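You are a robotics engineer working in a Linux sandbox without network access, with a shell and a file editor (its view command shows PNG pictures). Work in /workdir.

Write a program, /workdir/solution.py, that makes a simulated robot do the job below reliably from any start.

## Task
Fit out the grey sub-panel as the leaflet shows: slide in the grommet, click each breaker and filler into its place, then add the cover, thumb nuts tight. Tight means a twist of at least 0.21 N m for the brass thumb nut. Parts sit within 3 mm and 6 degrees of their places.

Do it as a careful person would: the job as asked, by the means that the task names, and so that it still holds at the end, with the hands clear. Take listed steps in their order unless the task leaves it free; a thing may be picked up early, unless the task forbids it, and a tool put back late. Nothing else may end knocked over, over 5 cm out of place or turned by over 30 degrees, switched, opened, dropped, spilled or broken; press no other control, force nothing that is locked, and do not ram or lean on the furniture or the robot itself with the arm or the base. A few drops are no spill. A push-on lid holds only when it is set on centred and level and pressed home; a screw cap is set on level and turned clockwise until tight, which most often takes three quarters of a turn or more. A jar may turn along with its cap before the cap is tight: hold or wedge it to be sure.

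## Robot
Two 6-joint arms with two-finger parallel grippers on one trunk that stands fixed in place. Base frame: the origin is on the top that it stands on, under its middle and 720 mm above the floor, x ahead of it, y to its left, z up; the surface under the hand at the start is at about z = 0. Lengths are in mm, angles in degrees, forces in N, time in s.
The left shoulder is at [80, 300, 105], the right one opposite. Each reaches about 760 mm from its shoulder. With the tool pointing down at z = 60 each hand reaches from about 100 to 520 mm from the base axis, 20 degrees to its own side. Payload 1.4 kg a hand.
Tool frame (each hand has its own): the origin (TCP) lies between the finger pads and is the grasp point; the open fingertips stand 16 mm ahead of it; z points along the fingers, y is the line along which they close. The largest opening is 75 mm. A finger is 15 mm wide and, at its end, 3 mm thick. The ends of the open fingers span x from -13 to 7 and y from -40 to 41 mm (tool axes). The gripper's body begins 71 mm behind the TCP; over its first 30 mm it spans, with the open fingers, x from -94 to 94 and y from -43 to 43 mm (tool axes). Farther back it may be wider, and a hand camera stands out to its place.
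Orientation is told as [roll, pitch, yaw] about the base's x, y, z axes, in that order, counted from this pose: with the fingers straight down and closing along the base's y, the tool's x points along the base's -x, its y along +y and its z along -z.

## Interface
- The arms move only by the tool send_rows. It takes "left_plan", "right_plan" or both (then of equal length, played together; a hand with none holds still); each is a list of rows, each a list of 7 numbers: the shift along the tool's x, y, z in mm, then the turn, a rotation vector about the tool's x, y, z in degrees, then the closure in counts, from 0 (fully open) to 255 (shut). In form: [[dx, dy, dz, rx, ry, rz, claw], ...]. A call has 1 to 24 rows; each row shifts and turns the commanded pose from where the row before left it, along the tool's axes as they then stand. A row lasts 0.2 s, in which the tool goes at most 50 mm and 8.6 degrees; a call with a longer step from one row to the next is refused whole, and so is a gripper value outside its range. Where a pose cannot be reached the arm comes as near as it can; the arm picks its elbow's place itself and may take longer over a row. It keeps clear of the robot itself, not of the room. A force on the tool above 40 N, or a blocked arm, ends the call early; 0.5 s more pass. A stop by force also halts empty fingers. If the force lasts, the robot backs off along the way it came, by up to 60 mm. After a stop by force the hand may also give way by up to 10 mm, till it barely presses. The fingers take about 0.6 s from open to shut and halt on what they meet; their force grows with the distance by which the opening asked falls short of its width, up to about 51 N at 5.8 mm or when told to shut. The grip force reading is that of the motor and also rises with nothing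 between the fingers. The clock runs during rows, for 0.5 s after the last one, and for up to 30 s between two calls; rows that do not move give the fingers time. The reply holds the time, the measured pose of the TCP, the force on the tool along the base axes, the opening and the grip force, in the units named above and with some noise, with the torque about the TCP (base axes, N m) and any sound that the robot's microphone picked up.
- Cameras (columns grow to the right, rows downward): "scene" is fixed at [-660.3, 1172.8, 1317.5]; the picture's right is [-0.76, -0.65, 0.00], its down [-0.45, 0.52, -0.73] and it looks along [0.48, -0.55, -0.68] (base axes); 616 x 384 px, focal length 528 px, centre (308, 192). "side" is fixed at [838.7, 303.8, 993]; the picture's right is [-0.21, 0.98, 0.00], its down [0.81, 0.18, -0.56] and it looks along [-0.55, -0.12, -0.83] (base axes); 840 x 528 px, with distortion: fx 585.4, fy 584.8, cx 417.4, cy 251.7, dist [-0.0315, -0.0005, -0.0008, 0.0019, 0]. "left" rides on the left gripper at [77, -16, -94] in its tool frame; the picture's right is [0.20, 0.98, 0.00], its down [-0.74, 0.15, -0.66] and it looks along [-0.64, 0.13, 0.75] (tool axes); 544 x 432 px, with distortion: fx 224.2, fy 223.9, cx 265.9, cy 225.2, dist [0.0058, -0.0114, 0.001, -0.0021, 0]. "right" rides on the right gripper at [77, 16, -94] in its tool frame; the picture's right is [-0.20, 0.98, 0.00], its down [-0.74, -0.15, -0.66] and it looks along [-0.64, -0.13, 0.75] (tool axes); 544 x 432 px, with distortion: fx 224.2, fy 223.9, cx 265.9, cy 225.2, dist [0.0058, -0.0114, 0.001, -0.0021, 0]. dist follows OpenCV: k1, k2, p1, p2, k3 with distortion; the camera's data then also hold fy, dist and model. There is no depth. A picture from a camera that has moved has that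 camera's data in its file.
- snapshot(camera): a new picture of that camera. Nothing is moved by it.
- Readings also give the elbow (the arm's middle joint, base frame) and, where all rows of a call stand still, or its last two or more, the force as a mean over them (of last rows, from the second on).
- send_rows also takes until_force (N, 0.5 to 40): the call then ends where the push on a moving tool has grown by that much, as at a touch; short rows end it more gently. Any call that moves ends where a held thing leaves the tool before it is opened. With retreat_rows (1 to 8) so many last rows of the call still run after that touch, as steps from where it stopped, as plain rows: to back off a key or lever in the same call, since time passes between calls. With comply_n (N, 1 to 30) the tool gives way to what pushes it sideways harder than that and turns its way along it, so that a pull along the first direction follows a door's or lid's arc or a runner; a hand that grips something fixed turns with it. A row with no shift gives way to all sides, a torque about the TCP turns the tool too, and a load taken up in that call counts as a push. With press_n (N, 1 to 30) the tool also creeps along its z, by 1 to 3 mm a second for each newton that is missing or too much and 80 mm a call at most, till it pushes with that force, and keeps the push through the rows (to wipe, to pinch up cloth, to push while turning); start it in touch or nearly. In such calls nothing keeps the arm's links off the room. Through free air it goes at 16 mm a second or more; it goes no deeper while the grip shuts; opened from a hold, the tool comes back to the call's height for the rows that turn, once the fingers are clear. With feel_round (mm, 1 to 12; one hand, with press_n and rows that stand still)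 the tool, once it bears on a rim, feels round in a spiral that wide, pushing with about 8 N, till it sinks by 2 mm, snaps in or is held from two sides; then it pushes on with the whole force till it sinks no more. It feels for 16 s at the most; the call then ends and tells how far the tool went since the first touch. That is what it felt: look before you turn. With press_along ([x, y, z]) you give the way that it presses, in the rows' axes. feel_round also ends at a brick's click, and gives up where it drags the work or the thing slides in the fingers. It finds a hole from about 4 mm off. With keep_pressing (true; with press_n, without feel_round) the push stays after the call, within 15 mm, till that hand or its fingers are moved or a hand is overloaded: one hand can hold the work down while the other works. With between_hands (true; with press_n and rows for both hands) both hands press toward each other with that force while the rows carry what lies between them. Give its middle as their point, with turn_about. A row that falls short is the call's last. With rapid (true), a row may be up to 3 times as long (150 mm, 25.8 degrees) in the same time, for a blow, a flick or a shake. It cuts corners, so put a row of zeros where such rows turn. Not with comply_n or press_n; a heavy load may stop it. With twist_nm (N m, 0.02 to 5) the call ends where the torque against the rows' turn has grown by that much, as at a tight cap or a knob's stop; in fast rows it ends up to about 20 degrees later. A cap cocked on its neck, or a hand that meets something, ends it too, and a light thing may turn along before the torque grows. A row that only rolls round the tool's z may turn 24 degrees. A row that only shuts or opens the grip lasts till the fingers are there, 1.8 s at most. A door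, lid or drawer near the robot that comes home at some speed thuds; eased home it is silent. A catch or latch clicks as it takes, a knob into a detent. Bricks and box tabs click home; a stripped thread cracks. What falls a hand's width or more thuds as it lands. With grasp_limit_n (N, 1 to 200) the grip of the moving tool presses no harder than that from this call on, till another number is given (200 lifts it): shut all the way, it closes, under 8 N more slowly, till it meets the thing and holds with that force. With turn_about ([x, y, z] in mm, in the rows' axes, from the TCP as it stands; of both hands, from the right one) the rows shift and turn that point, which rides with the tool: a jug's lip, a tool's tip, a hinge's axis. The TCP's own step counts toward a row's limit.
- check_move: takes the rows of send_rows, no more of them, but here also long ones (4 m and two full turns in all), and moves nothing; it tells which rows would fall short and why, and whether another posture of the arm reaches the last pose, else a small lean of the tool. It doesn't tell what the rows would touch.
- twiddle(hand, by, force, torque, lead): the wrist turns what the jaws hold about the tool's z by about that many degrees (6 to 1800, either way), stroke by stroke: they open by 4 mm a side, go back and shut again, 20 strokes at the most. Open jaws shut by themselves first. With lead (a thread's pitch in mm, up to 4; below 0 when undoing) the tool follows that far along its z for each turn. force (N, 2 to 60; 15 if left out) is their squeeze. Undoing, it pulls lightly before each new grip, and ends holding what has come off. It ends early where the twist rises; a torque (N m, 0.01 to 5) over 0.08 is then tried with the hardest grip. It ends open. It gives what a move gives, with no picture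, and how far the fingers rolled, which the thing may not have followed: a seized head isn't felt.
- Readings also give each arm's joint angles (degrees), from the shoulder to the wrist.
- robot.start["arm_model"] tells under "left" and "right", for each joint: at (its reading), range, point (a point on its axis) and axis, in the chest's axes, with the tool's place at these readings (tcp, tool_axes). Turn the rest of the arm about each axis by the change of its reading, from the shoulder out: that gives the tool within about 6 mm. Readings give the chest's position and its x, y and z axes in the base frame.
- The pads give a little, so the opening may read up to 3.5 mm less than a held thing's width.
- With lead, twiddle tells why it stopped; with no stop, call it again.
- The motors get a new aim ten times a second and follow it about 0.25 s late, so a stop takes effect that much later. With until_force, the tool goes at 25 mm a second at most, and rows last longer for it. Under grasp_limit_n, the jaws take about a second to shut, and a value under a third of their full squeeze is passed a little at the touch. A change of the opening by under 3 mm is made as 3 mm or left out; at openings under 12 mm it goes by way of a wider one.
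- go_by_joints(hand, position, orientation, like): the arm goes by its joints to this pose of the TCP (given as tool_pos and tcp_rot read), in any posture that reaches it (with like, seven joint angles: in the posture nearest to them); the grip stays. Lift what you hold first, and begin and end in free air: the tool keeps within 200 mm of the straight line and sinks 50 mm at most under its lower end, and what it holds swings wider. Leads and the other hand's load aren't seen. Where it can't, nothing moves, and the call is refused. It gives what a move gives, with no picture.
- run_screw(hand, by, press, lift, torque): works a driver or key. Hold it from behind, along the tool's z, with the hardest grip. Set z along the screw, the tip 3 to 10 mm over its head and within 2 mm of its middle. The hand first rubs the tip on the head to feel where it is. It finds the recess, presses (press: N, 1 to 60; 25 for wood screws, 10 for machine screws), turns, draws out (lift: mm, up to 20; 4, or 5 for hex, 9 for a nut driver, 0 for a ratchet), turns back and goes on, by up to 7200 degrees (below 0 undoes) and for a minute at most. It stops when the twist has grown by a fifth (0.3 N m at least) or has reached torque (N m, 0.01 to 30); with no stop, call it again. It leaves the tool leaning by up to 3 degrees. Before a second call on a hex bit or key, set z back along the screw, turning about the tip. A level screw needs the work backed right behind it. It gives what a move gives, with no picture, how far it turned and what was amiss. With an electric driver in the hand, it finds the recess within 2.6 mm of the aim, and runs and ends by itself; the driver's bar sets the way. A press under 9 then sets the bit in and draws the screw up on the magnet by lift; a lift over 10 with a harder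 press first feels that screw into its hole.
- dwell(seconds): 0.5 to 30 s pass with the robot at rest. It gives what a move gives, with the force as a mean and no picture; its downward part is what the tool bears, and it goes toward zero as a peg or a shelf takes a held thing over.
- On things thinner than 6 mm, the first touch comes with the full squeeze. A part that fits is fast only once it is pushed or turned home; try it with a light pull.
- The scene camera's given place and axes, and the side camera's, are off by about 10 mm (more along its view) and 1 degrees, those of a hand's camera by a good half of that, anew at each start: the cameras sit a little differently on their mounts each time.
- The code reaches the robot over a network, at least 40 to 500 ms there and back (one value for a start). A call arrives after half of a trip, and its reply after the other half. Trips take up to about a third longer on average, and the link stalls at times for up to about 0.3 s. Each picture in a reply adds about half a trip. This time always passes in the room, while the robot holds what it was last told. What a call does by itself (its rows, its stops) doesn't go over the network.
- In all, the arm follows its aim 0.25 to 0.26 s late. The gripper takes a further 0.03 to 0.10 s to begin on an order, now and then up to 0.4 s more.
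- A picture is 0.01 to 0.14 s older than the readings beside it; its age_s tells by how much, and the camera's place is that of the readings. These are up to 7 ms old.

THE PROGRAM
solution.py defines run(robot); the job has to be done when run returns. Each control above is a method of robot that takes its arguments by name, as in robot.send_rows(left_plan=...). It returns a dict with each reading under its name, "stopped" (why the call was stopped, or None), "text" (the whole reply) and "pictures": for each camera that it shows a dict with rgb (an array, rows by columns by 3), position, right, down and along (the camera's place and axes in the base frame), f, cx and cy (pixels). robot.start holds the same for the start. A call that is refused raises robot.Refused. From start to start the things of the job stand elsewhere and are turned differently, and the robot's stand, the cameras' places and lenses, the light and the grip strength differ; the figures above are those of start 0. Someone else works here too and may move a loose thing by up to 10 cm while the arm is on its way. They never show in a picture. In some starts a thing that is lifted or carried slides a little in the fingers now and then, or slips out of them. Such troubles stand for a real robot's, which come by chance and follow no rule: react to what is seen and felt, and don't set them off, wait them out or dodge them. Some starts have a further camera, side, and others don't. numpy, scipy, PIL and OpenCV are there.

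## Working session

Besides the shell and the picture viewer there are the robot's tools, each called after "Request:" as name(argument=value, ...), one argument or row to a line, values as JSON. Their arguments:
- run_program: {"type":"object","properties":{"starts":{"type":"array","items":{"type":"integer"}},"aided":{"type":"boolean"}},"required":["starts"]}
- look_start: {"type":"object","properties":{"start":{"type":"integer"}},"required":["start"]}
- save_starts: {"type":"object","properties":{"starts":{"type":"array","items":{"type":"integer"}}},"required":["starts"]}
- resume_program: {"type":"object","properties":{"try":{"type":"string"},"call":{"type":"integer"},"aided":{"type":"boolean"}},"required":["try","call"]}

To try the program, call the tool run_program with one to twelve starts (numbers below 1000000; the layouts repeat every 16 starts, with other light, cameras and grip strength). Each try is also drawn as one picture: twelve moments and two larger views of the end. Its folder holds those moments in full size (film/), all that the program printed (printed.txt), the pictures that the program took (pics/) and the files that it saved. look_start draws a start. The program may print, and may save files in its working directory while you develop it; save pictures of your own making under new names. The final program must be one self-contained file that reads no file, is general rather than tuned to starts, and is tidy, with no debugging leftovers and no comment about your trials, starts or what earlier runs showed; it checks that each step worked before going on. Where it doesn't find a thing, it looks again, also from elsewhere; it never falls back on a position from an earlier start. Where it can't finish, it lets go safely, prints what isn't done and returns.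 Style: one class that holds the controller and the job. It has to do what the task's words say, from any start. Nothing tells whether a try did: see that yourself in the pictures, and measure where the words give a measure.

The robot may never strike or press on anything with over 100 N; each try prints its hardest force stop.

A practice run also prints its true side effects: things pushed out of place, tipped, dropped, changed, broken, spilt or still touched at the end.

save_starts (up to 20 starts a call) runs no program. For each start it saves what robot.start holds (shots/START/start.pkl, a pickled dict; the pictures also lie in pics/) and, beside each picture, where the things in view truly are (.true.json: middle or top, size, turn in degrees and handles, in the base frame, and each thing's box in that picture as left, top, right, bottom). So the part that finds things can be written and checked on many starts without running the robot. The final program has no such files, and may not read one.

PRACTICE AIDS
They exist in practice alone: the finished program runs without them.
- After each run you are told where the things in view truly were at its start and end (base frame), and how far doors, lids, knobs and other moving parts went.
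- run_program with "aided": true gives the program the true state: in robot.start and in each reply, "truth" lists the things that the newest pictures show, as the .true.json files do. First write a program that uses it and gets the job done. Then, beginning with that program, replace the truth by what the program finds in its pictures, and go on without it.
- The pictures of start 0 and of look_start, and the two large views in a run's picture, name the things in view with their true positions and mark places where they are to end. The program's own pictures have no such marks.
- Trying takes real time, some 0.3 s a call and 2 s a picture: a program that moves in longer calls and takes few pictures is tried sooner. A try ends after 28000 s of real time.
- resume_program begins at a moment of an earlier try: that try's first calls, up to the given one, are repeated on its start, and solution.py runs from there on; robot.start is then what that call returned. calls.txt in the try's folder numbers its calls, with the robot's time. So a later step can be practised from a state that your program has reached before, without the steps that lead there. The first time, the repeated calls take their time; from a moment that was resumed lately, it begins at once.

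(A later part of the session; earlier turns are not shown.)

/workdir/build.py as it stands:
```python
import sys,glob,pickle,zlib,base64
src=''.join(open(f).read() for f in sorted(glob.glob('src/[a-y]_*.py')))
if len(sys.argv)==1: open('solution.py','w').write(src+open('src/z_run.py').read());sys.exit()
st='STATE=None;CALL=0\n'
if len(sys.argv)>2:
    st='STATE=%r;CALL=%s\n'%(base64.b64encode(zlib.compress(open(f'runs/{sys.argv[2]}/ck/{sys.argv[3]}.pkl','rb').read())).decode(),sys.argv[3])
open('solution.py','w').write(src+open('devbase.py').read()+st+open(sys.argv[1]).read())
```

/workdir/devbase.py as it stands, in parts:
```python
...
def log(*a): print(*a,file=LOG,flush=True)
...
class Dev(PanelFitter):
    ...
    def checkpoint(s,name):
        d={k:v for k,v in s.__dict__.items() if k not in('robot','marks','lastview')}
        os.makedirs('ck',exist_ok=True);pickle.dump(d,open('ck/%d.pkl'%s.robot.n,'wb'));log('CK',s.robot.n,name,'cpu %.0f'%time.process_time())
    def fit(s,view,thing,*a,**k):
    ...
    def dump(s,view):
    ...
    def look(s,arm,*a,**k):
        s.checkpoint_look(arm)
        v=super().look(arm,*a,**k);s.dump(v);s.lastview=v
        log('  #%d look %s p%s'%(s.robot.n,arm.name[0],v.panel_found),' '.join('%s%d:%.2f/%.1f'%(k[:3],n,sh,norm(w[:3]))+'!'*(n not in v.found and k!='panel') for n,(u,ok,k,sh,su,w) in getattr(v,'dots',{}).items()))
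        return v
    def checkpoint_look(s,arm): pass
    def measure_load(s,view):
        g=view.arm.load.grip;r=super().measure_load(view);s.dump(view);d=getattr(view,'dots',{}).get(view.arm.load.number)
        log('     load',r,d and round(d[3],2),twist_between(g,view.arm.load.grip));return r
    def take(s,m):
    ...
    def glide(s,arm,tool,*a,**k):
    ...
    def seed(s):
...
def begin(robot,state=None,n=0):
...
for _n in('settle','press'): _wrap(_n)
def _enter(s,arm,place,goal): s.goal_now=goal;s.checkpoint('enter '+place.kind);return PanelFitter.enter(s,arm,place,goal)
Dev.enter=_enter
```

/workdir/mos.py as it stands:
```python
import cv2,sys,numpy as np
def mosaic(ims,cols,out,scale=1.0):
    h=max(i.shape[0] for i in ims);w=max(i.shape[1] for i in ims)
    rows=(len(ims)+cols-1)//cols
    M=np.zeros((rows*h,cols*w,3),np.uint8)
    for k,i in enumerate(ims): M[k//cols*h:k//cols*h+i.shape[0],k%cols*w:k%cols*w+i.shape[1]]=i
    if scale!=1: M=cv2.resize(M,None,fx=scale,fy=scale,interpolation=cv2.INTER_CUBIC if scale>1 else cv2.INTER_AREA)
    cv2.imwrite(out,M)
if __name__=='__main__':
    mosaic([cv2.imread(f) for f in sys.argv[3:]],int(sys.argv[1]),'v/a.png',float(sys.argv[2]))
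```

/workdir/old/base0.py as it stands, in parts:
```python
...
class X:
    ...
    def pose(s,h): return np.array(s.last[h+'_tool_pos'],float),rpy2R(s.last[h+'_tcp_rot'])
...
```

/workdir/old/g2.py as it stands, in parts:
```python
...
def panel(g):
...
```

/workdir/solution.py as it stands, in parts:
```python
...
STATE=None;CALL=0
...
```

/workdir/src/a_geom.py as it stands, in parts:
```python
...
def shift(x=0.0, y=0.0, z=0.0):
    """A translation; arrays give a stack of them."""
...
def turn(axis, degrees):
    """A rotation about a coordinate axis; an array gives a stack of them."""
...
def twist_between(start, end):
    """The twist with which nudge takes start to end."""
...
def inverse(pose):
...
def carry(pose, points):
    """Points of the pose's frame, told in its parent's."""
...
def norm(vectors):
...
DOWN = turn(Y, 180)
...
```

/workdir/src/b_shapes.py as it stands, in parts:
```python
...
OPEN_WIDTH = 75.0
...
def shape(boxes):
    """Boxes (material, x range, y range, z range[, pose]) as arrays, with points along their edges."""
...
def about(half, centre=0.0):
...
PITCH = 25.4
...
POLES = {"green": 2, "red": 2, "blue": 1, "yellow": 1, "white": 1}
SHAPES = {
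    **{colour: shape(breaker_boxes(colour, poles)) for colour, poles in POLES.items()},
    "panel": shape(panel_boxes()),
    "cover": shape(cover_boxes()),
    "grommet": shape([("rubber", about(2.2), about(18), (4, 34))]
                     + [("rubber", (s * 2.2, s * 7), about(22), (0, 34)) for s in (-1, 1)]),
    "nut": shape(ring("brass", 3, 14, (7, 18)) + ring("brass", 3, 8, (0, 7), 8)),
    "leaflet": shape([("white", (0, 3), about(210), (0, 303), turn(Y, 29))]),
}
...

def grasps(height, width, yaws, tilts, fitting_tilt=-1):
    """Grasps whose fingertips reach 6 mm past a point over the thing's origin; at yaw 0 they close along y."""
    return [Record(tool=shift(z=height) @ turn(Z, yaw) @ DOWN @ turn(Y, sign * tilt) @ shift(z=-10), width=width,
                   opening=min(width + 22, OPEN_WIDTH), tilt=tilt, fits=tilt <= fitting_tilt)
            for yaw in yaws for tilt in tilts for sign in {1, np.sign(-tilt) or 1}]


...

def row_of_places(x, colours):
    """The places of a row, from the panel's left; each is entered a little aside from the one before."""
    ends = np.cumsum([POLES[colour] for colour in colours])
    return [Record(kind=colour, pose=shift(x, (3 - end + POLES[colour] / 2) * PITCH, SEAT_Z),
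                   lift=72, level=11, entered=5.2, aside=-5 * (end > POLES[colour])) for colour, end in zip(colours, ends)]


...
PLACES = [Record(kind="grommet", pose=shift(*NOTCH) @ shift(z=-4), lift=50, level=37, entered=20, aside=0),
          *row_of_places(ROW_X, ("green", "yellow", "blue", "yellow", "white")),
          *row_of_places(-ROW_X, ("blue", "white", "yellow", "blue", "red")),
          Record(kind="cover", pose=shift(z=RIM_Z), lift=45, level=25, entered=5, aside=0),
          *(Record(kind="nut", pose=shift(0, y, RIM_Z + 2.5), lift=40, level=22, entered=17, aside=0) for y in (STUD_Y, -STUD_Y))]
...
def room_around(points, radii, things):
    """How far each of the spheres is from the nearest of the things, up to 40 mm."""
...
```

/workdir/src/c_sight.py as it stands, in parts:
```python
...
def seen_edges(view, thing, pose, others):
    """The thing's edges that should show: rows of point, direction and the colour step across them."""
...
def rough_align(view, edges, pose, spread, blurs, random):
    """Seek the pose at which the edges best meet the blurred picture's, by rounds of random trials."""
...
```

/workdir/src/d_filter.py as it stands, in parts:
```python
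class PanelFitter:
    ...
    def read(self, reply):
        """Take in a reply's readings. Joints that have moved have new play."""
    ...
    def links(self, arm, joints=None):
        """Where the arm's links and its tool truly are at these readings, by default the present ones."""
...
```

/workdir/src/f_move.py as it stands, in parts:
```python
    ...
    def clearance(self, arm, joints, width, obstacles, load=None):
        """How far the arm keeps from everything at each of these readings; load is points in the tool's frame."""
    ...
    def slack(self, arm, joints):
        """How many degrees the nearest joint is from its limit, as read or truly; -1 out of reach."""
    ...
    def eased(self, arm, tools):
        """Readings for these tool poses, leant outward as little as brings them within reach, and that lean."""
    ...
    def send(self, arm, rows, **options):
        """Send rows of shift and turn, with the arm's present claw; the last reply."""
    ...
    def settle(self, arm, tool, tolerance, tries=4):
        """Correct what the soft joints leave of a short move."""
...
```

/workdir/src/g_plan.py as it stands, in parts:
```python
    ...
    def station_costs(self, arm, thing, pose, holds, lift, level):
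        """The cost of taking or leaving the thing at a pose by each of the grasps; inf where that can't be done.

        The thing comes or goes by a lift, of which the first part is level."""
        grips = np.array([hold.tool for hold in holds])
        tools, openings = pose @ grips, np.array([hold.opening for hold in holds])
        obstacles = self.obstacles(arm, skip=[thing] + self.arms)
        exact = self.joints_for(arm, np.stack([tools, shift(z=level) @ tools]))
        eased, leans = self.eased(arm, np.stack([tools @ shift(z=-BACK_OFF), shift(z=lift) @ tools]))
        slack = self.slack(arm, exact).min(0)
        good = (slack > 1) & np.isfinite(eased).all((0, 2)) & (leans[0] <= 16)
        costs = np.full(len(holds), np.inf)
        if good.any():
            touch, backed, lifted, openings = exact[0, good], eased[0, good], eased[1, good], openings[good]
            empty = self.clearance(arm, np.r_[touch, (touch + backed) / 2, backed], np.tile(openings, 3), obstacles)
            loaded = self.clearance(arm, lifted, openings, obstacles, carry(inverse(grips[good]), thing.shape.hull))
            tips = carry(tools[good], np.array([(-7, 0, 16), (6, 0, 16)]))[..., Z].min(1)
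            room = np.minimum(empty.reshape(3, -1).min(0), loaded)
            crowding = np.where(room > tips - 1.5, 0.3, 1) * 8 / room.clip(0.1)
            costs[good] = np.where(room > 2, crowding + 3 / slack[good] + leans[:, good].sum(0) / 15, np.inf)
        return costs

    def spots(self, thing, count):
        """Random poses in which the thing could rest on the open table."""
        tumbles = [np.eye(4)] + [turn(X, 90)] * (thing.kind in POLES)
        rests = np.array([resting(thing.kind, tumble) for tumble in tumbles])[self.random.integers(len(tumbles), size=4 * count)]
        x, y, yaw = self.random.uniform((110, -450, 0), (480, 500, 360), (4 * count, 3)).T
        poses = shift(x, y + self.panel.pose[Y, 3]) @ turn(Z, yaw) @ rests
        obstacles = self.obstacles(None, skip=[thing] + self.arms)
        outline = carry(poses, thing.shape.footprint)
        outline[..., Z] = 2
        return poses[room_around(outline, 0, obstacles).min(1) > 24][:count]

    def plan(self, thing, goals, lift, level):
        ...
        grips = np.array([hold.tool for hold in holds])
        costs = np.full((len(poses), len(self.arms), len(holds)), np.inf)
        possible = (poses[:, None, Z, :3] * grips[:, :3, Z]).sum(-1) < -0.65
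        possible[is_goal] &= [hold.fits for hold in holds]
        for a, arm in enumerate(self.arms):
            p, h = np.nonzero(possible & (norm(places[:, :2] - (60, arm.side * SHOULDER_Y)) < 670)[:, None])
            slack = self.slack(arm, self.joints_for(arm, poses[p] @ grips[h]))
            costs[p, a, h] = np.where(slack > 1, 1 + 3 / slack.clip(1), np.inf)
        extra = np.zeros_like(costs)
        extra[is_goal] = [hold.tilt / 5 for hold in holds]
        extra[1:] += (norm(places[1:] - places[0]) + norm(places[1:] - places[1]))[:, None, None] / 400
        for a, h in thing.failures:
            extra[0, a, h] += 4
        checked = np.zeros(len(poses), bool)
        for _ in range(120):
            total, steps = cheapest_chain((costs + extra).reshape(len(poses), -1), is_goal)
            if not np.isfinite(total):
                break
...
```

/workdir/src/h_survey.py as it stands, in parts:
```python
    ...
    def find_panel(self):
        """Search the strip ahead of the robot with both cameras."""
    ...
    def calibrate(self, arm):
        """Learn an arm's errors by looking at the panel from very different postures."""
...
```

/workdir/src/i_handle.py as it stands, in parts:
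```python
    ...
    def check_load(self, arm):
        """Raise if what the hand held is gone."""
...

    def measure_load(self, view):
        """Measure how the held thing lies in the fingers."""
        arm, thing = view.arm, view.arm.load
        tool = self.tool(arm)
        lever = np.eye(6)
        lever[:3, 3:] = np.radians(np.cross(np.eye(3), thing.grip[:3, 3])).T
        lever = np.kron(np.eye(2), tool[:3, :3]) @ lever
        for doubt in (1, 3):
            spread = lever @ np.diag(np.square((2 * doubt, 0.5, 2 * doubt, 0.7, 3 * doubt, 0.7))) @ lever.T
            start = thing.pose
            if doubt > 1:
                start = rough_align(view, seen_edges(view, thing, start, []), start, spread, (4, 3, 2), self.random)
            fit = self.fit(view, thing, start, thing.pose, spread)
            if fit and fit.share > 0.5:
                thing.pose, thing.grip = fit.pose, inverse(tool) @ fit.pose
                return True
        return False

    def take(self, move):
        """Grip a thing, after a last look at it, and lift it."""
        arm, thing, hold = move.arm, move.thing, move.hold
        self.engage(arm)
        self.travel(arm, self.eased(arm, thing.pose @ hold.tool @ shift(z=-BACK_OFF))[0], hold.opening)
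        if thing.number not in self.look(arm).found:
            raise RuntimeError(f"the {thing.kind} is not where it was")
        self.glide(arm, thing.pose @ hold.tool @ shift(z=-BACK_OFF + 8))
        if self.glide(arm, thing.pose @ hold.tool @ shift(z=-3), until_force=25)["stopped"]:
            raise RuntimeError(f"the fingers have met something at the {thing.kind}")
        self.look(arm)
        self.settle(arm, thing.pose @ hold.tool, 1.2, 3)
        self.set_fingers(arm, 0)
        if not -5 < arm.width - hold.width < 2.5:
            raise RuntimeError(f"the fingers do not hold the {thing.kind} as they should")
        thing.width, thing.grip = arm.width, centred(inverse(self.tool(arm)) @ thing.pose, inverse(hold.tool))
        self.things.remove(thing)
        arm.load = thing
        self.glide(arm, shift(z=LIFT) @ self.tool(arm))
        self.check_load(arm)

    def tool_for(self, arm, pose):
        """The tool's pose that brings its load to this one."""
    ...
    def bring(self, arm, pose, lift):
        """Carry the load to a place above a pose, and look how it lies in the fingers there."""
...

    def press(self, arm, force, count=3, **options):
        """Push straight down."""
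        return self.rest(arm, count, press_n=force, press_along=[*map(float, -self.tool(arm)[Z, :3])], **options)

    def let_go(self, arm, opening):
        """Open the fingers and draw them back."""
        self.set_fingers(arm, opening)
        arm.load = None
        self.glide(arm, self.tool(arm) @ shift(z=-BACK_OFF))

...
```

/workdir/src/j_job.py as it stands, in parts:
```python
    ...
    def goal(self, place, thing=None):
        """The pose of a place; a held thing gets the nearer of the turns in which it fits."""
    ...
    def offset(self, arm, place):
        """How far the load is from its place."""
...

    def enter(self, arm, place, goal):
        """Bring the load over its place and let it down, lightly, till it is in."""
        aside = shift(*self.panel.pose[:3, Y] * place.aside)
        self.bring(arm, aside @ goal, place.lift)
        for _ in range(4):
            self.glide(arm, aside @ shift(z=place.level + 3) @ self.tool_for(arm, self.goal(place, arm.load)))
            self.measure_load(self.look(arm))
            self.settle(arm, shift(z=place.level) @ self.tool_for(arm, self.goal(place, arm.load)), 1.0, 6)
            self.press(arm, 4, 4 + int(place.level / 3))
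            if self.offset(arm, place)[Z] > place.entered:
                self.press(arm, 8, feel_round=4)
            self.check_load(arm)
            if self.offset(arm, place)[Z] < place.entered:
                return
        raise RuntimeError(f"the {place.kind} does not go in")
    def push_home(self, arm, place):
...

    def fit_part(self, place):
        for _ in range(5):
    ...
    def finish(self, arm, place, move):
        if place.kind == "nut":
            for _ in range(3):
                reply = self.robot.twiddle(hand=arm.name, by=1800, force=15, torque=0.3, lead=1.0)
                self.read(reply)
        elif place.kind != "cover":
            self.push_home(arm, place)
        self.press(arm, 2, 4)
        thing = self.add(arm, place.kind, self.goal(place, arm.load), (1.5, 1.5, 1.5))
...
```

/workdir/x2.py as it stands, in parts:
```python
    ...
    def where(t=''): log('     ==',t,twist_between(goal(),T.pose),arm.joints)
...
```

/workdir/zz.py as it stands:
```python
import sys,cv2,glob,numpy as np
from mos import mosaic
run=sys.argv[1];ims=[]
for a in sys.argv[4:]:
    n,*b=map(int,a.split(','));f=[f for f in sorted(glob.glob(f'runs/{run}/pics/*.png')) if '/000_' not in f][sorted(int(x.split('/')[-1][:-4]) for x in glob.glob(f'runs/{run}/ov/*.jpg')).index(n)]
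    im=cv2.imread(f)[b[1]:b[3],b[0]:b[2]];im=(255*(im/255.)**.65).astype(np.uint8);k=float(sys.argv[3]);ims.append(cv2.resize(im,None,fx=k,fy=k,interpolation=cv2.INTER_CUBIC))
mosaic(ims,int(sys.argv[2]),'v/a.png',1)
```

View /workdir/v/a.png

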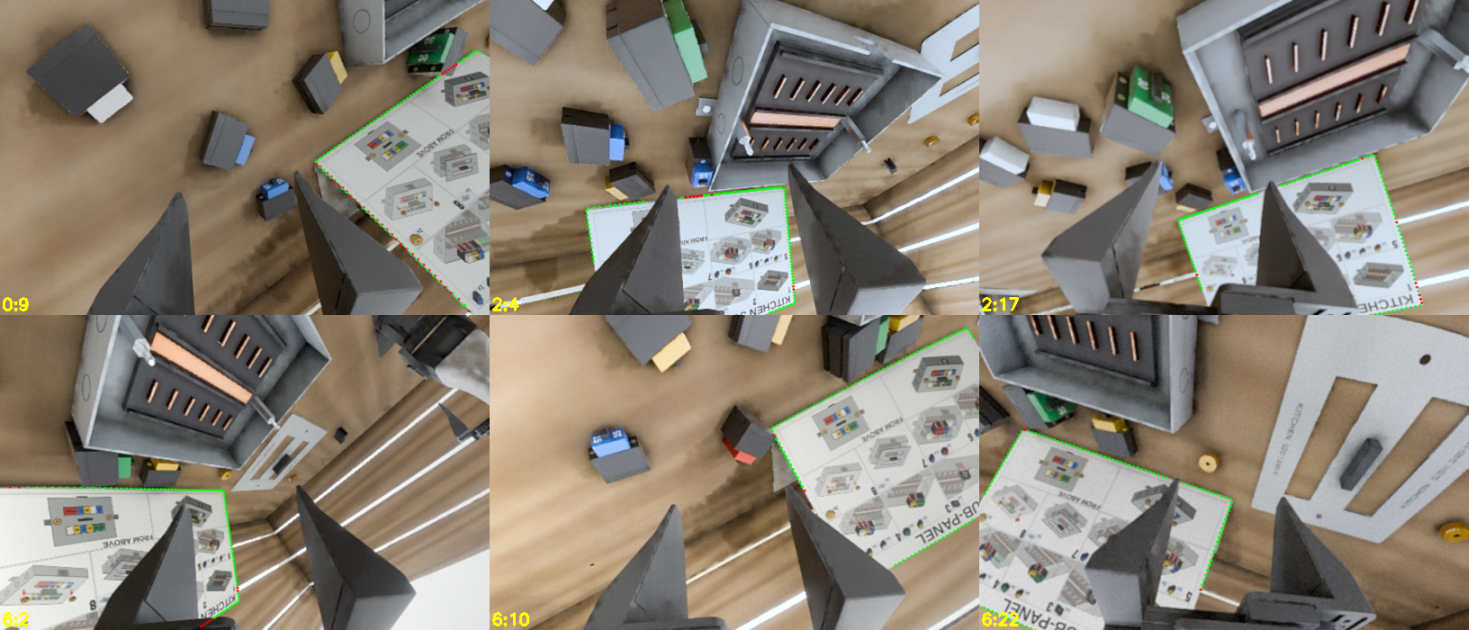

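```bash
cd /workdir; python3 - <<'E'
def sub(p,*pairs):
    s=open(p).read()
    for a,b in pairs:
        assert a in s,(p,a);s=s.replace(a,b)
    open(p,'w').write(s)
open('ed.py','w').write('''def sub(p,*pairs):
    s=open(p).read()
    for a,b in pairs:
        assert a in s,(p,a);s=s.replace(a,b)
    open(p,'w').write(s)
def between(p,a,b,new):
    s=open(p).read();i=s.index(a);j=s.index(b,i) if b else len(s);open(p,'w').write(s[:i]+new+s[j:])
''')
from ed import between
sub('src/b_shapes.py',('about(210), (0, 303), turn(Y, 29))','about(210), (0, 301), shift(z=3) @ turn(Y, 30))'))
between('src/b_shapes.py','def grasps(','def row_of_places','''def grasps(frame, width, yaws, tilts, fitting_tilt=-1, aside=0):
    """Grasps from above whose fingertips reach 6 mm past the frame's origin; at yaw 0 they close along its y."""
    return [Record(tool=frame @ turn(Z, yaw) @ DOWN @ shift(aside) @ turn(Y, tilt) @ shift(z=-10), width=width,
                   opening=min(width + 22, OPEN_WIDTH), tilt=abs(tilt), fits=abs(tilt) <= fitting_tilt, cost=aside / 4)
            for yaw in yaws for tilt in sorted({*tilts, *np.negative(tilts)})]


def breaker_grasps(colour, poles):
    height = SHAPES[colour].corners[:, Z].max()
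    return (grasps(shift(z=26), 58, (90, 270), (0, 8, 16, 30, 42, 45, 48, 60, 75, 90, 105, 120, 135), 16)
            + grasps(shift(z=31), 58, (90, 270), (0, 8, 16), 16, aside=12.3 * poles - 8.3)
            + grasps(shift(z=26), poles * PITCH - 0.8, (0, 180), (0, 20, 45, 70, 90, 110))
            + grasps(shift(z=height / 2) @ turn(X, 90), height, (0, 180), (0, 20, 40, 140, 160, 180)))


GRASPS = {
    **{colour: breaker_grasps(colour, poles) for colour, poles in POLES.items()},
    "grommet": grasps(shift(z=21), 14, (90, 270), (0, 10, 20, 32, 44), 10)
    + grasps(shift(z=19), 44, (0, 180), (0, 20, 45, 70, 90, 110)),
    "cover": grasps(shift(z=14.5), 12.5, (90, 270), (0, 10, 20, 30, 40), 40),
    "nut": grasps(shift(z=11), 28, range(0, 360, 30), (0,), 0) + grasps(shift(z=13), 28, range(0, 360, 30), (20, 35)),
}


''')
between('src/g_plan.py','            touch, backed, lifted, openings','    def spots','''            touch, backed, lifted, openings = exact[0, good], eased[0, good], eased[1, good], openings[good]
            widths = np.array([hold.width for hold in holds])[good]
            empty = self.clearance(arm, np.r_[touch, (touch + backed) / 2, backed], np.tile(openings, 3), obstacles)
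            shut = self.clearance(arm, np.r_[touch, lifted], np.tile(widths, 2), obstacles)
            room = np.r_[empty, shut].reshape(5, -1).min(0)
            tips = carry(tools[good], np.array([(-7, 0, 16), (6, 0, 16)]))[..., Z].min(1)
            crowding = np.where(room > tips - 1.5, 0.3, 1) * 8 / room.clip(0.1)
            load = carry(self.links(arm, lifted)[:, 6] @ inverse(grips[good]), thing.shape.hull)
            before = room_around(carry(pose, thing.shape.hull), 0, obstacles).min()
            free = room_around(load, 0, obstacles).min(1) > (2 if level else min(2, before - 2))
            costs[good] = np.where((room > 1.5) & free, crowding + 3 / slack[good] + leans[:, good].sum(0) / 15, np.inf)
        return costs

''')
sub('src/g_plan.py',('''        extra = np.zeros_like(costs)
        extra[is_goal] = [hold.tilt / 5 for hold in holds]''','''        extra = np.zeros_like(costs) + [hold.cost for hold in holds]
        extra[is_goal] += [hold.tilt / 5 for hold in holds]'''))
between('src/i_handle.py','    def measure_load','    def take(','''    def measure_load(self, view):
        """Measure how the held thing lies in the fingers. It is trusted to lie as it did unless it has clearly slid."""
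        arm, thing = view.arm, view.arm.load
        tool = self.tool(arm)
        lever = np.eye(6)
        lever[:3, 3:] = np.radians(np.cross(np.eye(3), thing.grip[:3, 3])).T
        lever = np.kron(np.eye(2), tool[:3, :3]) @ lever
        firm, loose = (lever @ np.diag(np.square((slide, 0.4, slide, 0.4, swing, 0.4))) @ lever.T
                       for slide, swing in ((0.15, 0.1), (5, 8)))
        fit, edges = self.fit(view, thing, thing.pose, thing.pose, firm, 3), seen_edges(view, thing, thing.pose, [])
        if not fit:
            return False
        for start in (thing.pose, rough_align(view, edges, thing.pose, loose, (5, 3.5, 2.5, 2), self.random)):
            slid = self.fit(view, thing, start, thing.pose, loose)
            if slid and slid.share > fit.share + 0.12:
                fit = slid
        if fit.share > 0.45:
            thing.pose, thing.grip = fit.pose, inverse(tool) @ fit.pose
        return fit.share > 0.45

''')
between('src/j_job.py','    def enter(','    def fit_part','''    def wiggle(self, arm, place):
        """Rub the load to and fro over its place, lightly, till it drops in."""
        start, sent = self.tool(arm), np.zeros(3)
        for x, y in ((0, 3), (0, -3), (3, 0), (-3, 0), (2, 5), (2, -5), (-2, -5), (-2, 5)):
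            if self.offset(arm, place)[Z] < place.entered:
                break
            step = self.panel.pose[:3, :3] @ (x, y, 0) - sent
            sent += step
            self.press(arm, 4, int(norm(step) / 1.2) + 1, slide=step)
        if sent.any():
            self.press(arm, 4, 3, slide=(self.tool(arm)[:3, 3] - start[:3, 3] - sent) * (1, 1, 0))

    def enter(self, arm, place, goal):
        """Bring the load over its place, let it down till it is in, and push it home."""
        aside = shift(*self.panel.pose[:3, Y] * place.aside)
        self.bring(arm, aside @ goal, place.lift)
        for _ in range(4):
            self.glide(arm, aside @ shift(z=place.level + 3) @ self.tool_for(arm, self.goal(place, arm.load)))
            self.measure_load(self.look(arm))
            self.settle(arm, shift(z=place.level) @ self.tool_for(arm, self.goal(place, arm.load)), 1.0, 6)
            self.press(arm, 4, 3 + int(place.level / 3.5))
            self.wiggle(arm, place)
            self.check_load(arm)
            if place.kind in POLES:
                for force in (12, 30, 30):
                    if "snap" in self.press(arm, force, 6)["text"]:
                        return
                self.press(arm, 2, 5)
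            elif self.offset(arm, place)[Z] < place.entered:
                return
        raise RuntimeError(f"the {place.kind} does not go in")

''')
sub('src/j_job.py',('''        elif place.kind != "cover":
            self.push_home(arm, place)
''','''        elif place.kind not in POLES:
            self.press(arm, 10, 5)
'''),('for _ in range(3):\n                reply','for _ in range(2):\n                reply'))
between('src/i_handle.py','    def press(','    def let_go','''    def press(self, arm, force, count=3, slide=(0, 0, 0), **options):
        """Push straight down for some rows, sliding meanwhile by a step in the base frame."""
        axes = self.tool(arm)[:3, :3]
        rows = np.tile(np.r_[slide @ axes / count, 0, 0, 0], (count, 1))
        return self.send(arm, rows, press_n=force, press_along=[*map(float, -axes[Z])], **options)

''')
sub('devbase.py',("    def checkpoint_look(s,arm): pass","    def checkpoint_look(s,arm):\n        os.makedirs('lk',exist_ok=True);s.pre=pickle.dumps({k:v for k,v in s.__dict__.items() if k not in('robot','marks','lastview','pre')})"),
("('robot','marks','lastview')}\n        os","('robot','marks','lastview','pre')}\n        os"),
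("s.dump(v);s.lastview=v","s.dump(v);s.lastview=v;open('lk/%d.pkl'%s.robot.n,'wb').write(zlib.compress(pickle.dumps((s.pre,arm.name,v.lens,s.robot.last.get('truth'))),1))"),
("log('     load',r,d and round(d[3],2),","log('     load',r,'%.2f'%(view.arm.load and s.fit(view,view.arm.load,view.arm.load.pose,view.arm.load.pose,np.eye(6)*1e-4,3) or Record(share=0)).share,d and round(d[3],2),d and d[5],"),
("s.checkpoint('enter '+place.kind)","s.checkpoint('enter %s cam %.0f'%(place.kind,(goal@inverse(arm.load.grip))[1,0]))"),
("r=super().measure_load(view);s.dump(view);d=getattr(view,'dots',{}).get(view.arm.load.number)","r=super().measure_load(view);d=getattr(view,'dots',{}).get(view.arm.load.number)"),
("twist_between(g,view.arm.load.grip));return r","twist_between(g,view.arm.load.grip));s.dump(view);return r"))
E
cat > x1.py <<'E'
def run(robot):
    J=begin(robot,STATE,CALL)
    try:
        if not STATE:
            J.find_panel()
            for arm in J.arms: J.calibrate(arm)
            J.seed();log(J.panel.pose[:2,3],J.trunk_errors,J.arms[0].errors[:6],J.arms[1].errors[:6]);J.done=0
        y=J.panel.pose[1,3]
        for J.place in (PLACES[11:] if 100<y<200 or y>300 else PLACES[1:4]):
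            J.checkpoint('part %d'%J.done)
            for k in range(3):
                try: J.fit_part(J.place);break
                except RuntimeError as e:
                    log('ERR',e)
                    if any(a.load for a in J.arms): raise
            J.done+=1
    except Exception: log(traceback.format_exc());print('failed',J.done)
E
python3 build.py x1.py
```

```text
(no output)
```

Request:
run_program(
  starts=[0,10,5,12],
  aided=true,
)

```text
start 0: the program ran to its end; ended at 374 s after 110 calls; force stops 0; side effects: none; picture: runs/010_start0/film.png
truly, at the start (base frame, mm): black cable grommet middle [161.0, 609.0, 17.0], turned 90.0 degrees; grey panel cover middle [289.0, 421.0, 13.0], turned 7.0 degrees; green double breaker middle [449.0, 169.0, 25.0], turned -121.0 degrees; yellow single breaker middle [396.0, -35.0, 12.0], turned 110.0 degrees; blue single breaker middle [514.0, -158.0, 12.0], turned 167.0 degrees; yellow single breaker middle [127.0, -11.0, 12.0], turned 150.0 degrees; white blank filler middle [133.0, -126.0, 12.0], turned 40.0 degrees; blue single breaker middle [400.0, -186.0, 12.0], turned 41.0 degrees; white blank filler middle [286.0, -271.0, 12.0], turned -174.0 degrees; yellow single breaker middle [276.0, -114.0, 12.0], turned 156.0 degrees; blue single breaker middle [115.0, 126.0, 12.0], turned 104.0 degrees; red double breaker middle [234.0, -368.0, 25.0], turned 114.0 degrees; brass thumb nut middle [536.0, 489.0, 9.0], turned -58.0 degrees; brass thumb nut middle [509.0, 405.0, 9.0], turned -110.0 degrees; leaflet middle [609.0, 141.0, 133.0], turned -91.0 degrees
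truly, at the end (base frame, mm): black cable grommet middle [161.0, 609.0, 17.0], turned 90.0 degrees; grey panel cover middle [294.0, 141.0, 69.0], turned -90.0 degrees; green double breaker middle [449.0, 169.0, 25.0], turned -121.0 degrees; yellow single breaker middle [396.0, -35.0, 12.0], turned 110.0 degrees; blue single breaker middle [514.0, -158.0, 12.0], turned 167.0 degrees; yellow single breaker middle [127.0, -11.0, 12.0], turned 150.0 degrees; white blank filler middle [133.0, -126.0, 12.0], turned 40.0 degrees; blue single breaker middle [400.0, -186.0, 12.0], turned 41.0 degrees; white blank filler middle [286.0, -271.0, 12.0], turned -174.0 degrees; yellow single breaker middle [276.0, -114.0, 12.0], turned 156.0 degrees; blue single breaker middle [115.0, 126.0, 12.0], turned 104.0 degrees; red double breaker middle [234.0, -368.0, 25.0], turned 114.0 degrees; brass thumb nut middle [295.0, 37.0, 73.0], turned 163.0 degrees; brass thumb nut middle [311.0, 242.0, 73.0], turned 114.0 degrees; leaflet middle [609.0, 141.0, 133.0], turned -91.0 degrees; handle dome middle [245.0, -805.0, 16.0], turned -90.0 degrees

start 10: the program ran to its end; ended at 516 s after 117 calls; force stops 0; side effects: none; picture: runs/010_start10/film.png
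truly, at the start (base frame, mm): black cable grommet middle [111.0, 674.0, 17.0], turned -161.0 degrees; grey panel cover middle [317.0, 635.0, 13.0], turned 167.0 degrees; green double breaker middle [360.0, 105.0, 25.0], turned 168.0 degrees; yellow single breaker middle [353.0, -38.0, 12.0], turned 11.0 degrees; blue single breaker middle [516.0, 51.0, 12.0], turned -166.0 degrees; yellow single breaker middle [271.0, 127.0, 12.0], turned -105.0 degrees; white blank filler middle [456.0, 222.0, 12.0], turned -44.0 degrees; blue single breaker middle [155.0, -17.0, 12.0], turned -30.0 degrees; white blank filler middle [287.0, -131.0, 12.0], turned 5.0 degrees; yellow single breaker middle [468.0, -47.0, 12.0], turned -123.0 degrees; blue single breaker middle [462.0, 355.0, 12.0], turned -157.0 degrees; red double breaker middle [108.0, 144.0, 25.0], turned -127.0 degrees; brass thumb nut middle [270.0, 821.0, 9.0], turned -59.0 degrees; brass thumb nut middle [99.0, 556.0, 9.0], turned 116.0 degrees; leaflet middle [619.0, 340.0, 133.0], turned -90.0 degrees; handle dome middle [330.0, -605.0, 16.0], turned -90.0 degrees
truly, at the end (base frame, mm): black cable grommet middle [111.0, 674.0, 17.0], turned -161.0 degrees; grey panel cover middle [295.0, 340.0, 69.0], turned -90.0 degrees; green double breaker middle [360.0, 105.0, 25.0], turned 168.0 degrees; yellow single breaker middle [353.0, -38.0, 12.0], turned 11.0 degrees; blue single breaker middle [516.0, 51.0, 12.0], turned -166.0 degrees; yellow single breaker middle [271.0, 127.0, 12.0], turned -105.0 degrees; white blank filler middle [456.0, 222.0, 12.0], turned -44.0 degrees; blue single breaker middle [155.0, -17.0, 12.0], turned -30.0 degrees; white blank filler middle [287.0, -131.0, 12.0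], turned 5.0 degrees; yellow single breaker middle [468.0, -47.0, 12.0], turned -123.0 degrees; blue single breaker middle [462.0, 355.0, 12.0], turned -157.0 degrees; red double breaker middle [108.0, 144.0, 25.0], turned -127.0 degrees; brass thumb nut middle [295.0, 237.0, 71.0], turned 50.0 degrees; brass thumb nut middle [295.0, 443.0, 71.0], turned 6.0 degrees; handle dome middle [245.0, -605.0, 16.0], turned -90.0 degrees; handle dome middle [330.0, -605.0, 16.0], turned -90.0 degrees

start 5: the program ran to its end; ended at 303 s after 178 calls; force stops 0; side effects: none; picture: runs/010_start5/film.png
truly, at the start (base frame, mm): black cable grommet middle [299.0, 269.0, 17.0], turned -88.0 degrees; grey panel cover middle [327.0, 62.0, 13.0], turned 2.0 degrees; green double breaker middle [337.0, -738.0, 25.0], turned 72.0 degrees; yellow single breaker middle [388.0, -548.0, 12.0], turned -89.0 degrees; blue single breaker middle [42.0, -512.0, 12.0], turned -136.0 degrees; yellow single breaker middle [218.0, -535.0, 12.0], turned -130.0 degrees; white blank filler middle [393.0, -432.0, 12.0], turned 103.0 degrees; blue single breaker middle [200.0, -768.0, 12.0], turned 130.0 degrees; white blank filler middle [194.0, -631.0, 12.0], turned -95.0 degrees; yellow single breaker middle [327.0, -645.0, 12.0], turned 150.0 degrees; blue single breaker middle [168.0, -404.0, 12.0], turned 5.0 degrees; red double breaker middle [517.0, -550.0, 25.0], turned -38.0 degrees; brass thumb nut middle [104.0, -76.0, 9.0], turned -25.0 degrees; brass thumb nut middle [463.0, 238.0, 9.0], turned -66.0 degrees; leaflet middle [620.0, -271.0, 133.0], turned -89.0 degrees
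truly, at the end (base frame, mm): black cable grommet middle [299.0, 269.0, 17.0], turned -88.0 degrees; grey panel cover middle [327.0, 62.0, 13.0], turned 2.0 degrees; green double breaker middle [340.0, -209.0, 45.0], turned 90.0 degrees; yellow single breaker middle [388.0, -548.0, 12.0], turned -89.0 degrees; blue single breaker middle [42.0, -512.0, 12.0], turned -136.0 degrees; yellow single breaker middle [339.0, -247.0, 45.0], turned 90.0 degrees; white blank filler middle [393.0, -432.0, 12.0], turned 103.0 degrees; blue single breaker middle [340.0, -272.0, 45.0], turned 90.0 degrees; white blank filler middle [194.0, -631.0, 12.0], turned -95.0 degrees; yellow single breaker middle [327.0, -645.0, 12.0], turned 150.0 degrees; blue single breaker middle [168.0, -404.0, 12.0], turned 5.0 degrees; red double breaker middle [517.0, -550.0, 25.0], turned -38.0 degrees; brass thumb nut middle [104.0, -76.0, 9.0], turned -25.0 degrees; brass thumb nut middle [463.0, 238.0, 9.0], turned -66.0 degrees; leaflet middle [627.0, -270.0, 133.0], turned -89.0 degrees

start 12: the program ran to its end; ended at 359 s after 185 calls; force stops 0; side effects: none; picture: runs/010_start12/film.png
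truly, at the start (base frame, mm): black cable grommet middle [305.0, 291.0, 17.0], turned -27.0 degrees; grey panel cover middle [314.0, 120.0, 13.0], turned 6.0 degrees; green double breaker middle [508.0, -537.0, 25.0], turned -59.0 degrees; yellow single breaker middle [171.0, -493.0, 12.0], turned -23.0 degrees; blue single breaker middle [298.0, -481.0, 12.0], turned 175.0 degrees; yellow single breaker middle [128.0, -117.0, 12.0], turned 128.0 degrees; white blank filler middle [254.0, -376.0, 12.0], turned -81.0 degrees; blue single breaker middle [139.0, -623.0, 12.0], turned -24.0 degrees; white blank filler middle [296.0, -569.0, 12.0], turned -178.0 degrees; yellow single breaker middle [149.0, -210.0, 12.0], turned 81.0 degrees; blue single breaker middle [461.0, -303.0, 12.0], turned 20.0 degrees; red double breaker middle [421.0, -437.0, 25.0], turned -144.0 degrees; brass thumb nut middle [294.0, 376.0, 9.0], turned -40.0 degrees; brass thumb nut middle [487.0, 341.0, 9.0], turned -35.0 degrees; leaflet middle [619.0, -160.0, 133.0], turned -90.0 degrees
truly, at the end (base frame, mm): black cable grommet middle [305.0, 291.0, 17.0], turned -27.0 degrees; grey panel cover middle [314.0, 120.0, 13.0], turned 6.0 degrees; green double breaker middle [141.0, 82.0, 31.0], turned 72.0 degrees; yellow single breaker middle [233.0, -491.0, 12.0], turned -58.0 degrees; blue single breaker middle [321.0, -424.0, 12.0], turned 72.0 degrees; yellow single breaker middle [128.0, -117.0, 12.0], turned 128.0 degrees; white blank filler middle [254.0, -376.0, 12.0], turned -81.0 degrees; blue single breaker middle [139.0, -623.0, 12.0], turned -24.0 degrees; white blank filler middle [296.0, -569.0, 12.0], turned -178.0 degrees; yellow single breaker middle [149.0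, -210.0, 12.0], turned 81.0 degrees; blue single breaker middle [461.0, -303.0, 12.0], turned 20.0 degrees; red double breaker middle [421.0, -437.0, 25.0], turned -144.0 degrees; brass thumb nut middle [294.0, 376.0, 9.0], turned -40.0 degrees; brass thumb nut middle [487.0, 341.0, 9.0], turned -35.0 degrees; leaflet middle [619.0, -160.0, 133.0], turned -90.0 degrees
```

```bash
cd /workdir; for s in 0; do grep -v 'miss\|send . [0-9]*  t' runs/010_start$s/log.txt | sed -n '/^\[/,$p' | cut -c1-230 | sed 's/ F\[.*\] M\(\[.*\]\) w/ \1 w/' | head -70; done
```

```text
[299.23 135.52] [-1.3  -0.07 -0.82] [-1.2   0.48  0.39  0.41  0.01  2.43] [-1.38  0.33 -0.21 -1.89  0.47 -0.8 ]
CK 37 part 0 cpu 5
CK 37 take cover75 left tilt 0 w 12 at [289. 421.   0.   0.   0.  97.] -> [299.2 135.5  55.6   0.    0.   -1.2] last True cost 8 cpu 7
  #40 look l pNone cov75:0.81/11.5
  #42 send l 5 {'until_force': 25} t89 [0.02, 0.02, -0.01] w34.9 
  #43 look l pNone cov75:0.70/1.2
CK 46 enter cover cam 1 cpu 7
  #48 look l pFalse pan69:0.35/3.6 gre78:0.42/13.4! blu102:0.78/4.7 lea114:0.88/11.3! yel87:0.93/1.9
     load True 0.73 0.75 [ 0.41  0.1   0.03 -0.25 -0.2  -0.23] [ 0.07  0.39  0.01 -0.19 -0.04  0.24]
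  #50 look l pFalse pan69:0.38/1.4 gre78:0.88/7.7 blu102:0.76/1.3 lea114:0.91/9.3! yel87:0.95/1.6
     load True 0.90 0.89 [ 0.02  0.02  0.04 -0.2   0.02 -0.04] [ 0.    0.02 -0.01  0.02 -0.07  0.05]
     == settle [-0.05  0.41 25.04  0.07  0.15 -0.09]
  #54 send l 10 {'press_n': 4} t106 [0.09, 0.06, 0.03] w13.8 
     == press [ 0.06  1.59  0.41 -0.04 -0.46  0.  ]
  #55 send l 5 {'press_n': 10} t107 [0.17, 0.45, 0.06] w13.8 
     == press [ 0.22  1.47  0.1  -0.34 -0.85 -0.  ]
  #56 send l 4 {'press_n': 2} t109 [-0.06, 0.25, 0.01] w13.8 
     == press [ 0.01  1.27  0.2  -0.34 -0.85 -0.1 ]
  #59 look l pFalse pan69:0.36/2.3 cov117:0.88/1.5 gre78:0.72/2.2 blu102:0.55/0.3 lea114:0.96/10.4! yel87:0.77/0.3
CK 59 part 1 cpu 9
CK 59 take nut111 left tilt 0 w 28 at [ 509.   405.1    0.     0.     0.  -110. ] -> [301.3 238.6  58.1   0.    0.  178.8] last True cost 9 cpu 9
  #63 look l pNone nut111:0.41/12.8! lea114:1.00/9.7!
ERR the nut is not where it was
CK 63 take nut111 left tilt 0 w 28 at [ 509.   405.1    0.     0.     0.  -110. ] -> [301.3 238.6  58.1   0.    0.  178.8] last True cost 9 cpu 10
  #66 look l pNone nut111:0.56/12.9 lea114:1.00/9.4!
  #68 send l 5 {'until_force': 25} t131 [-0.01, -0.01, 0.01] w49.8 
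  #69 look l pNone nut111:0.62/1.6 lea114:1.00/10.2!
CK 74 enter nut cam -0 cpu 10
  #76 look l pFalse pan69:0.31/3.2 cov117:0.77/0.7 gre78:0.75/1.5
     load False 0.19 0.02 [-9.46 -5.25 -5.3  -1.39  2.51  0.01] [0. 0. 0. 0. 0. 0.]
  #78 look l pFalse pan69:0.46/0.4 cov117:0.77/0.7 gre78:0.77/0.5 lea114:1.00/8.4!
     load False 0.14 0.39 [-0.11 -0.    1.03 -0.5   0.9   0.  ] [0. 0. 0. 0. 0. 0.]
     == settle [-0.64  0.05 21.49 -0.14 -0.08 -0.  ]
  #81 send l 9 {'press_n': 4} t146 [0.04, -0.03, 0.01] w27.0 
     == press [-0.78 -0.27 16.31 -0.09 -0.16 -0.  ]
  #82 twid l 0 {'hand': 'left', 'by': 1800, 'force': 15, 'torque': 0.3, 'lead': 1.0} t194 [0.04, -0.05, -0.02] w23.2 fingers rolled: 150.0 strokes: 2 stopped: the grip shut on nothing
  #83 twid l 0 {'hand': 'left', 'by': 1800, 'force': 15, 'torque': 0.3, 'lead': 1.0} t196 [-0.02, 0.0, -0.02] w23.2 fingers rolled: 0.0 strokes: 0 stopped: the jaws are shut, and hold nothing
  #84 send l 4 {'press_n': 2} t197 [-0.13, -0.06, -0.06] w22.9 
     == press [ 7.22  1.21 11.54  0.86 -1.69  0.01]
  #87 look l pFalse pan69:0.42/0.3 nut120:0.23/7.0! cov117:0.89/1.1 blu102:0.62/1.3 lea114:0.90/9.1!
CK 87 part 2 cpu 12
CK 87 take nut108 left tilt 0 w 28 at [536.3 488.9   0.    0.    0.  -58. ] -> [297.3  32.5  58.1   0.    0.   -1.2] last True cost 14 cpu 12
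  #90 look l pNone nut108:0.63/15.1 lea114:0.78/11.0!
  #92 send l 5 {'until_force': 25} t210 [-0.03, 0.03, 0.02] w49.9 
  #93 look l pNone nut108:0.79/0.7
CK 98 enter nut cam 1 cpu 13
  #100 look l pFalse pan69:0.42/1.1 cov117:0.80/0.9 yel99:0.90/6.4 yel81:0.91/7.3 gre78:0.79/0.9 lea114:0.92/13.7! blu93:0.88/8.4
     load True 0.72 0.72 [ 0.12  0.05  0.38  2.7   4.38 -0.05] [-0.06  0.1  -0.41 -0.02  5.19  0.  ]
  #102 look l pFalse pan69:0.39/3.7 cov117:0.72/0.8 yel99:0.78/1.0 yel81:0.78/0.3 gre78:0.83/0.8 lea114:0.91/14.1! blu93:0.72/1.3
     load True 0.78 0.78 [-0.43  0.33  0.49  0.73  1.2   0.01] [-0.02  0.08 -0.01 -0.01 -0.   -0.  ]
     == settle [-0.03 -0.17 22.79  0.11 -0.04 -0.  ]
  #104 send l 9 {'press_n': 4} t228 [0.04, 0.01, 0.0] w27.1 
     == press [ 0.14 -0.46  5.96 -0.18 -0.33 -0.  ]
  #105 twid l 0 {'hand': 'left', 'by': 1800, 'force': 15, 'torque': 0.3, 'lead': 1.0} t289 [-0.05, 0.0, 0.02] w75.0 fingers rolled: 140.0 strokes: 4
  #106 twid l 0 {'hand': 'left', 'by': 1800, 'force': 15, 'torque': 0.3, 'lead': 1.0} t368 [0.01, 0.03, 0.01] w74.8 fingers rolled: 59.0 strokes: 3
  #107 send l 4 {'press_n': 2} t370 [0.28, 0.23, -0.02] w26.6 
     == press [-0.74 -1.06  1.69 -0.34 -7.25 -0.19]
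  #110 look l pFalse pan69:0.44/0.6 cov117:0.75/0.9 nut123:0.69/3.5 yel81:0.74/1.2 blu102:0.80/1.6 yel99:0.88/1.6 whi90:0.83/1.5 blu93:0.85/1.2
```

```bash
cd /workdir; grep -v 'miss\|send . [0-9]*  t' runs/010_start10/log.txt | sed -n '/enter nut/,$p' | grep -v 'look\|CK' | cut -c1-230 | sed 's/ F\[.*\] M\(\[.*\]\) w/ \1 w/;s/{.hand.*0}//' | head -70; sed -i "s|f=\[f for f in sorted.*index(n)\]|f=pickle.loads(zlib.decompress(open(f'runs/{run}/lk/{n}.pkl','rb').read()))[2]['rgb'][:,:,::-1]|; s|im=cv2.imread(f)\[|im=f[|; s|import sys,|import pickle,zlib,sys,|" zz.py; python3 zz.py 010_start0 4 3.2 66,200,140,320,260 69,200,160,320,280 76,200,160,320,280 78,200,160,320,280 87,200,120,320,240 93,200,160,320,280 102,200,160,320,280 110,200,120,320,240
```

```text
     load True 0.73 0.77 [ 0.44 -1.03 -0.73 -5.07 -2.79  0.02] [ 1.16  0.11  0.7  -0.02  5.89  0.01]
     load True 0.86 0.86 [ 0.1  -0.38  0.22 -1.26 -0.68 -0.01] [-0.02  0.08 -0.01 -0.02 -0.    0.01]
     == settle [-0.02  0.02 22.26 -0.13 -0.26 -0.  ]
  #70 send l 9 {'press_n': 4} t146 [-0.04, 0.01, 0.04] w26.9 
     == press [ 0.61  1.11  6.78  0.16 -0.76 -0.  ]
  #71 twid l 0  t216 [-0.03, -0.02, 0.0] w74.5 fingers rolled: 740.0 strokes: 5
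  #72 twid l 0  t287 [0.0, 0.01, -0.01] w75.1 fingers rolled: 530.0 strokes: 4
  #73 send l 4 {'press_n': 2} t290 [-0.05, -0.01, 0.02] w26.2 
     == press [-0.04  2.92  2.37 10.54  4.29 -0.03]
  #81 send l 5 {'until_force': 25} t307 [-0.02, -0.02, -0.02] w50.3 
     load False 0.13 0.05 [ 0.69 -0.08  0.47 -0.25 -2.25 -0.02] [0. 0. 0. 0. 0. 0.]
  #92 send l 3 {'press_n': 3} t323 [-0.05, 0.03, -0.02] w27.2 
  #100 send l 5 {'until_force': 25} t341 [-0.02, 0.05, 0.04] w50.0 
     load True 0.68 0.71 [ -0.14   3.07 -10.82   6.88  -0.07  -0.03] [ 3.01 -0.13 10.83  0.03  6.88 -0.  ]
     load True 0.83 0.83 [ 0.03 -0.65 -1.26  0.82 -0.01  0.01] [-0.49  0.04  1.31 -0.    0.83 -0.01]
     == settle [ 0.06  0.12 22.27  0.28  0.08  0.  ]
  #111 send l 9 {'press_n': 4} t362 [0.06, 0.03, 0.02] w26.9 
     == press [ 0.16  0.48  6.81  0.19 -0.43  0.  ]
  #112 twid l 0  t422 [0.0, 0.0, -0.01] w74.8 fingers rolled: 296.0 strokes: 3
  #113 twid l 0  t510 [-0.01, -0.01, -0.02] w74.8 fingers rolled: 730.0 strokes: 5
  #114 send l 4 {'press_n': 2} t512 [0.17, 0.32, 0.06] w26.2 
     == press [ 1.01 -2.46 -0.19 -0.4  -3.49 -0.01]
```

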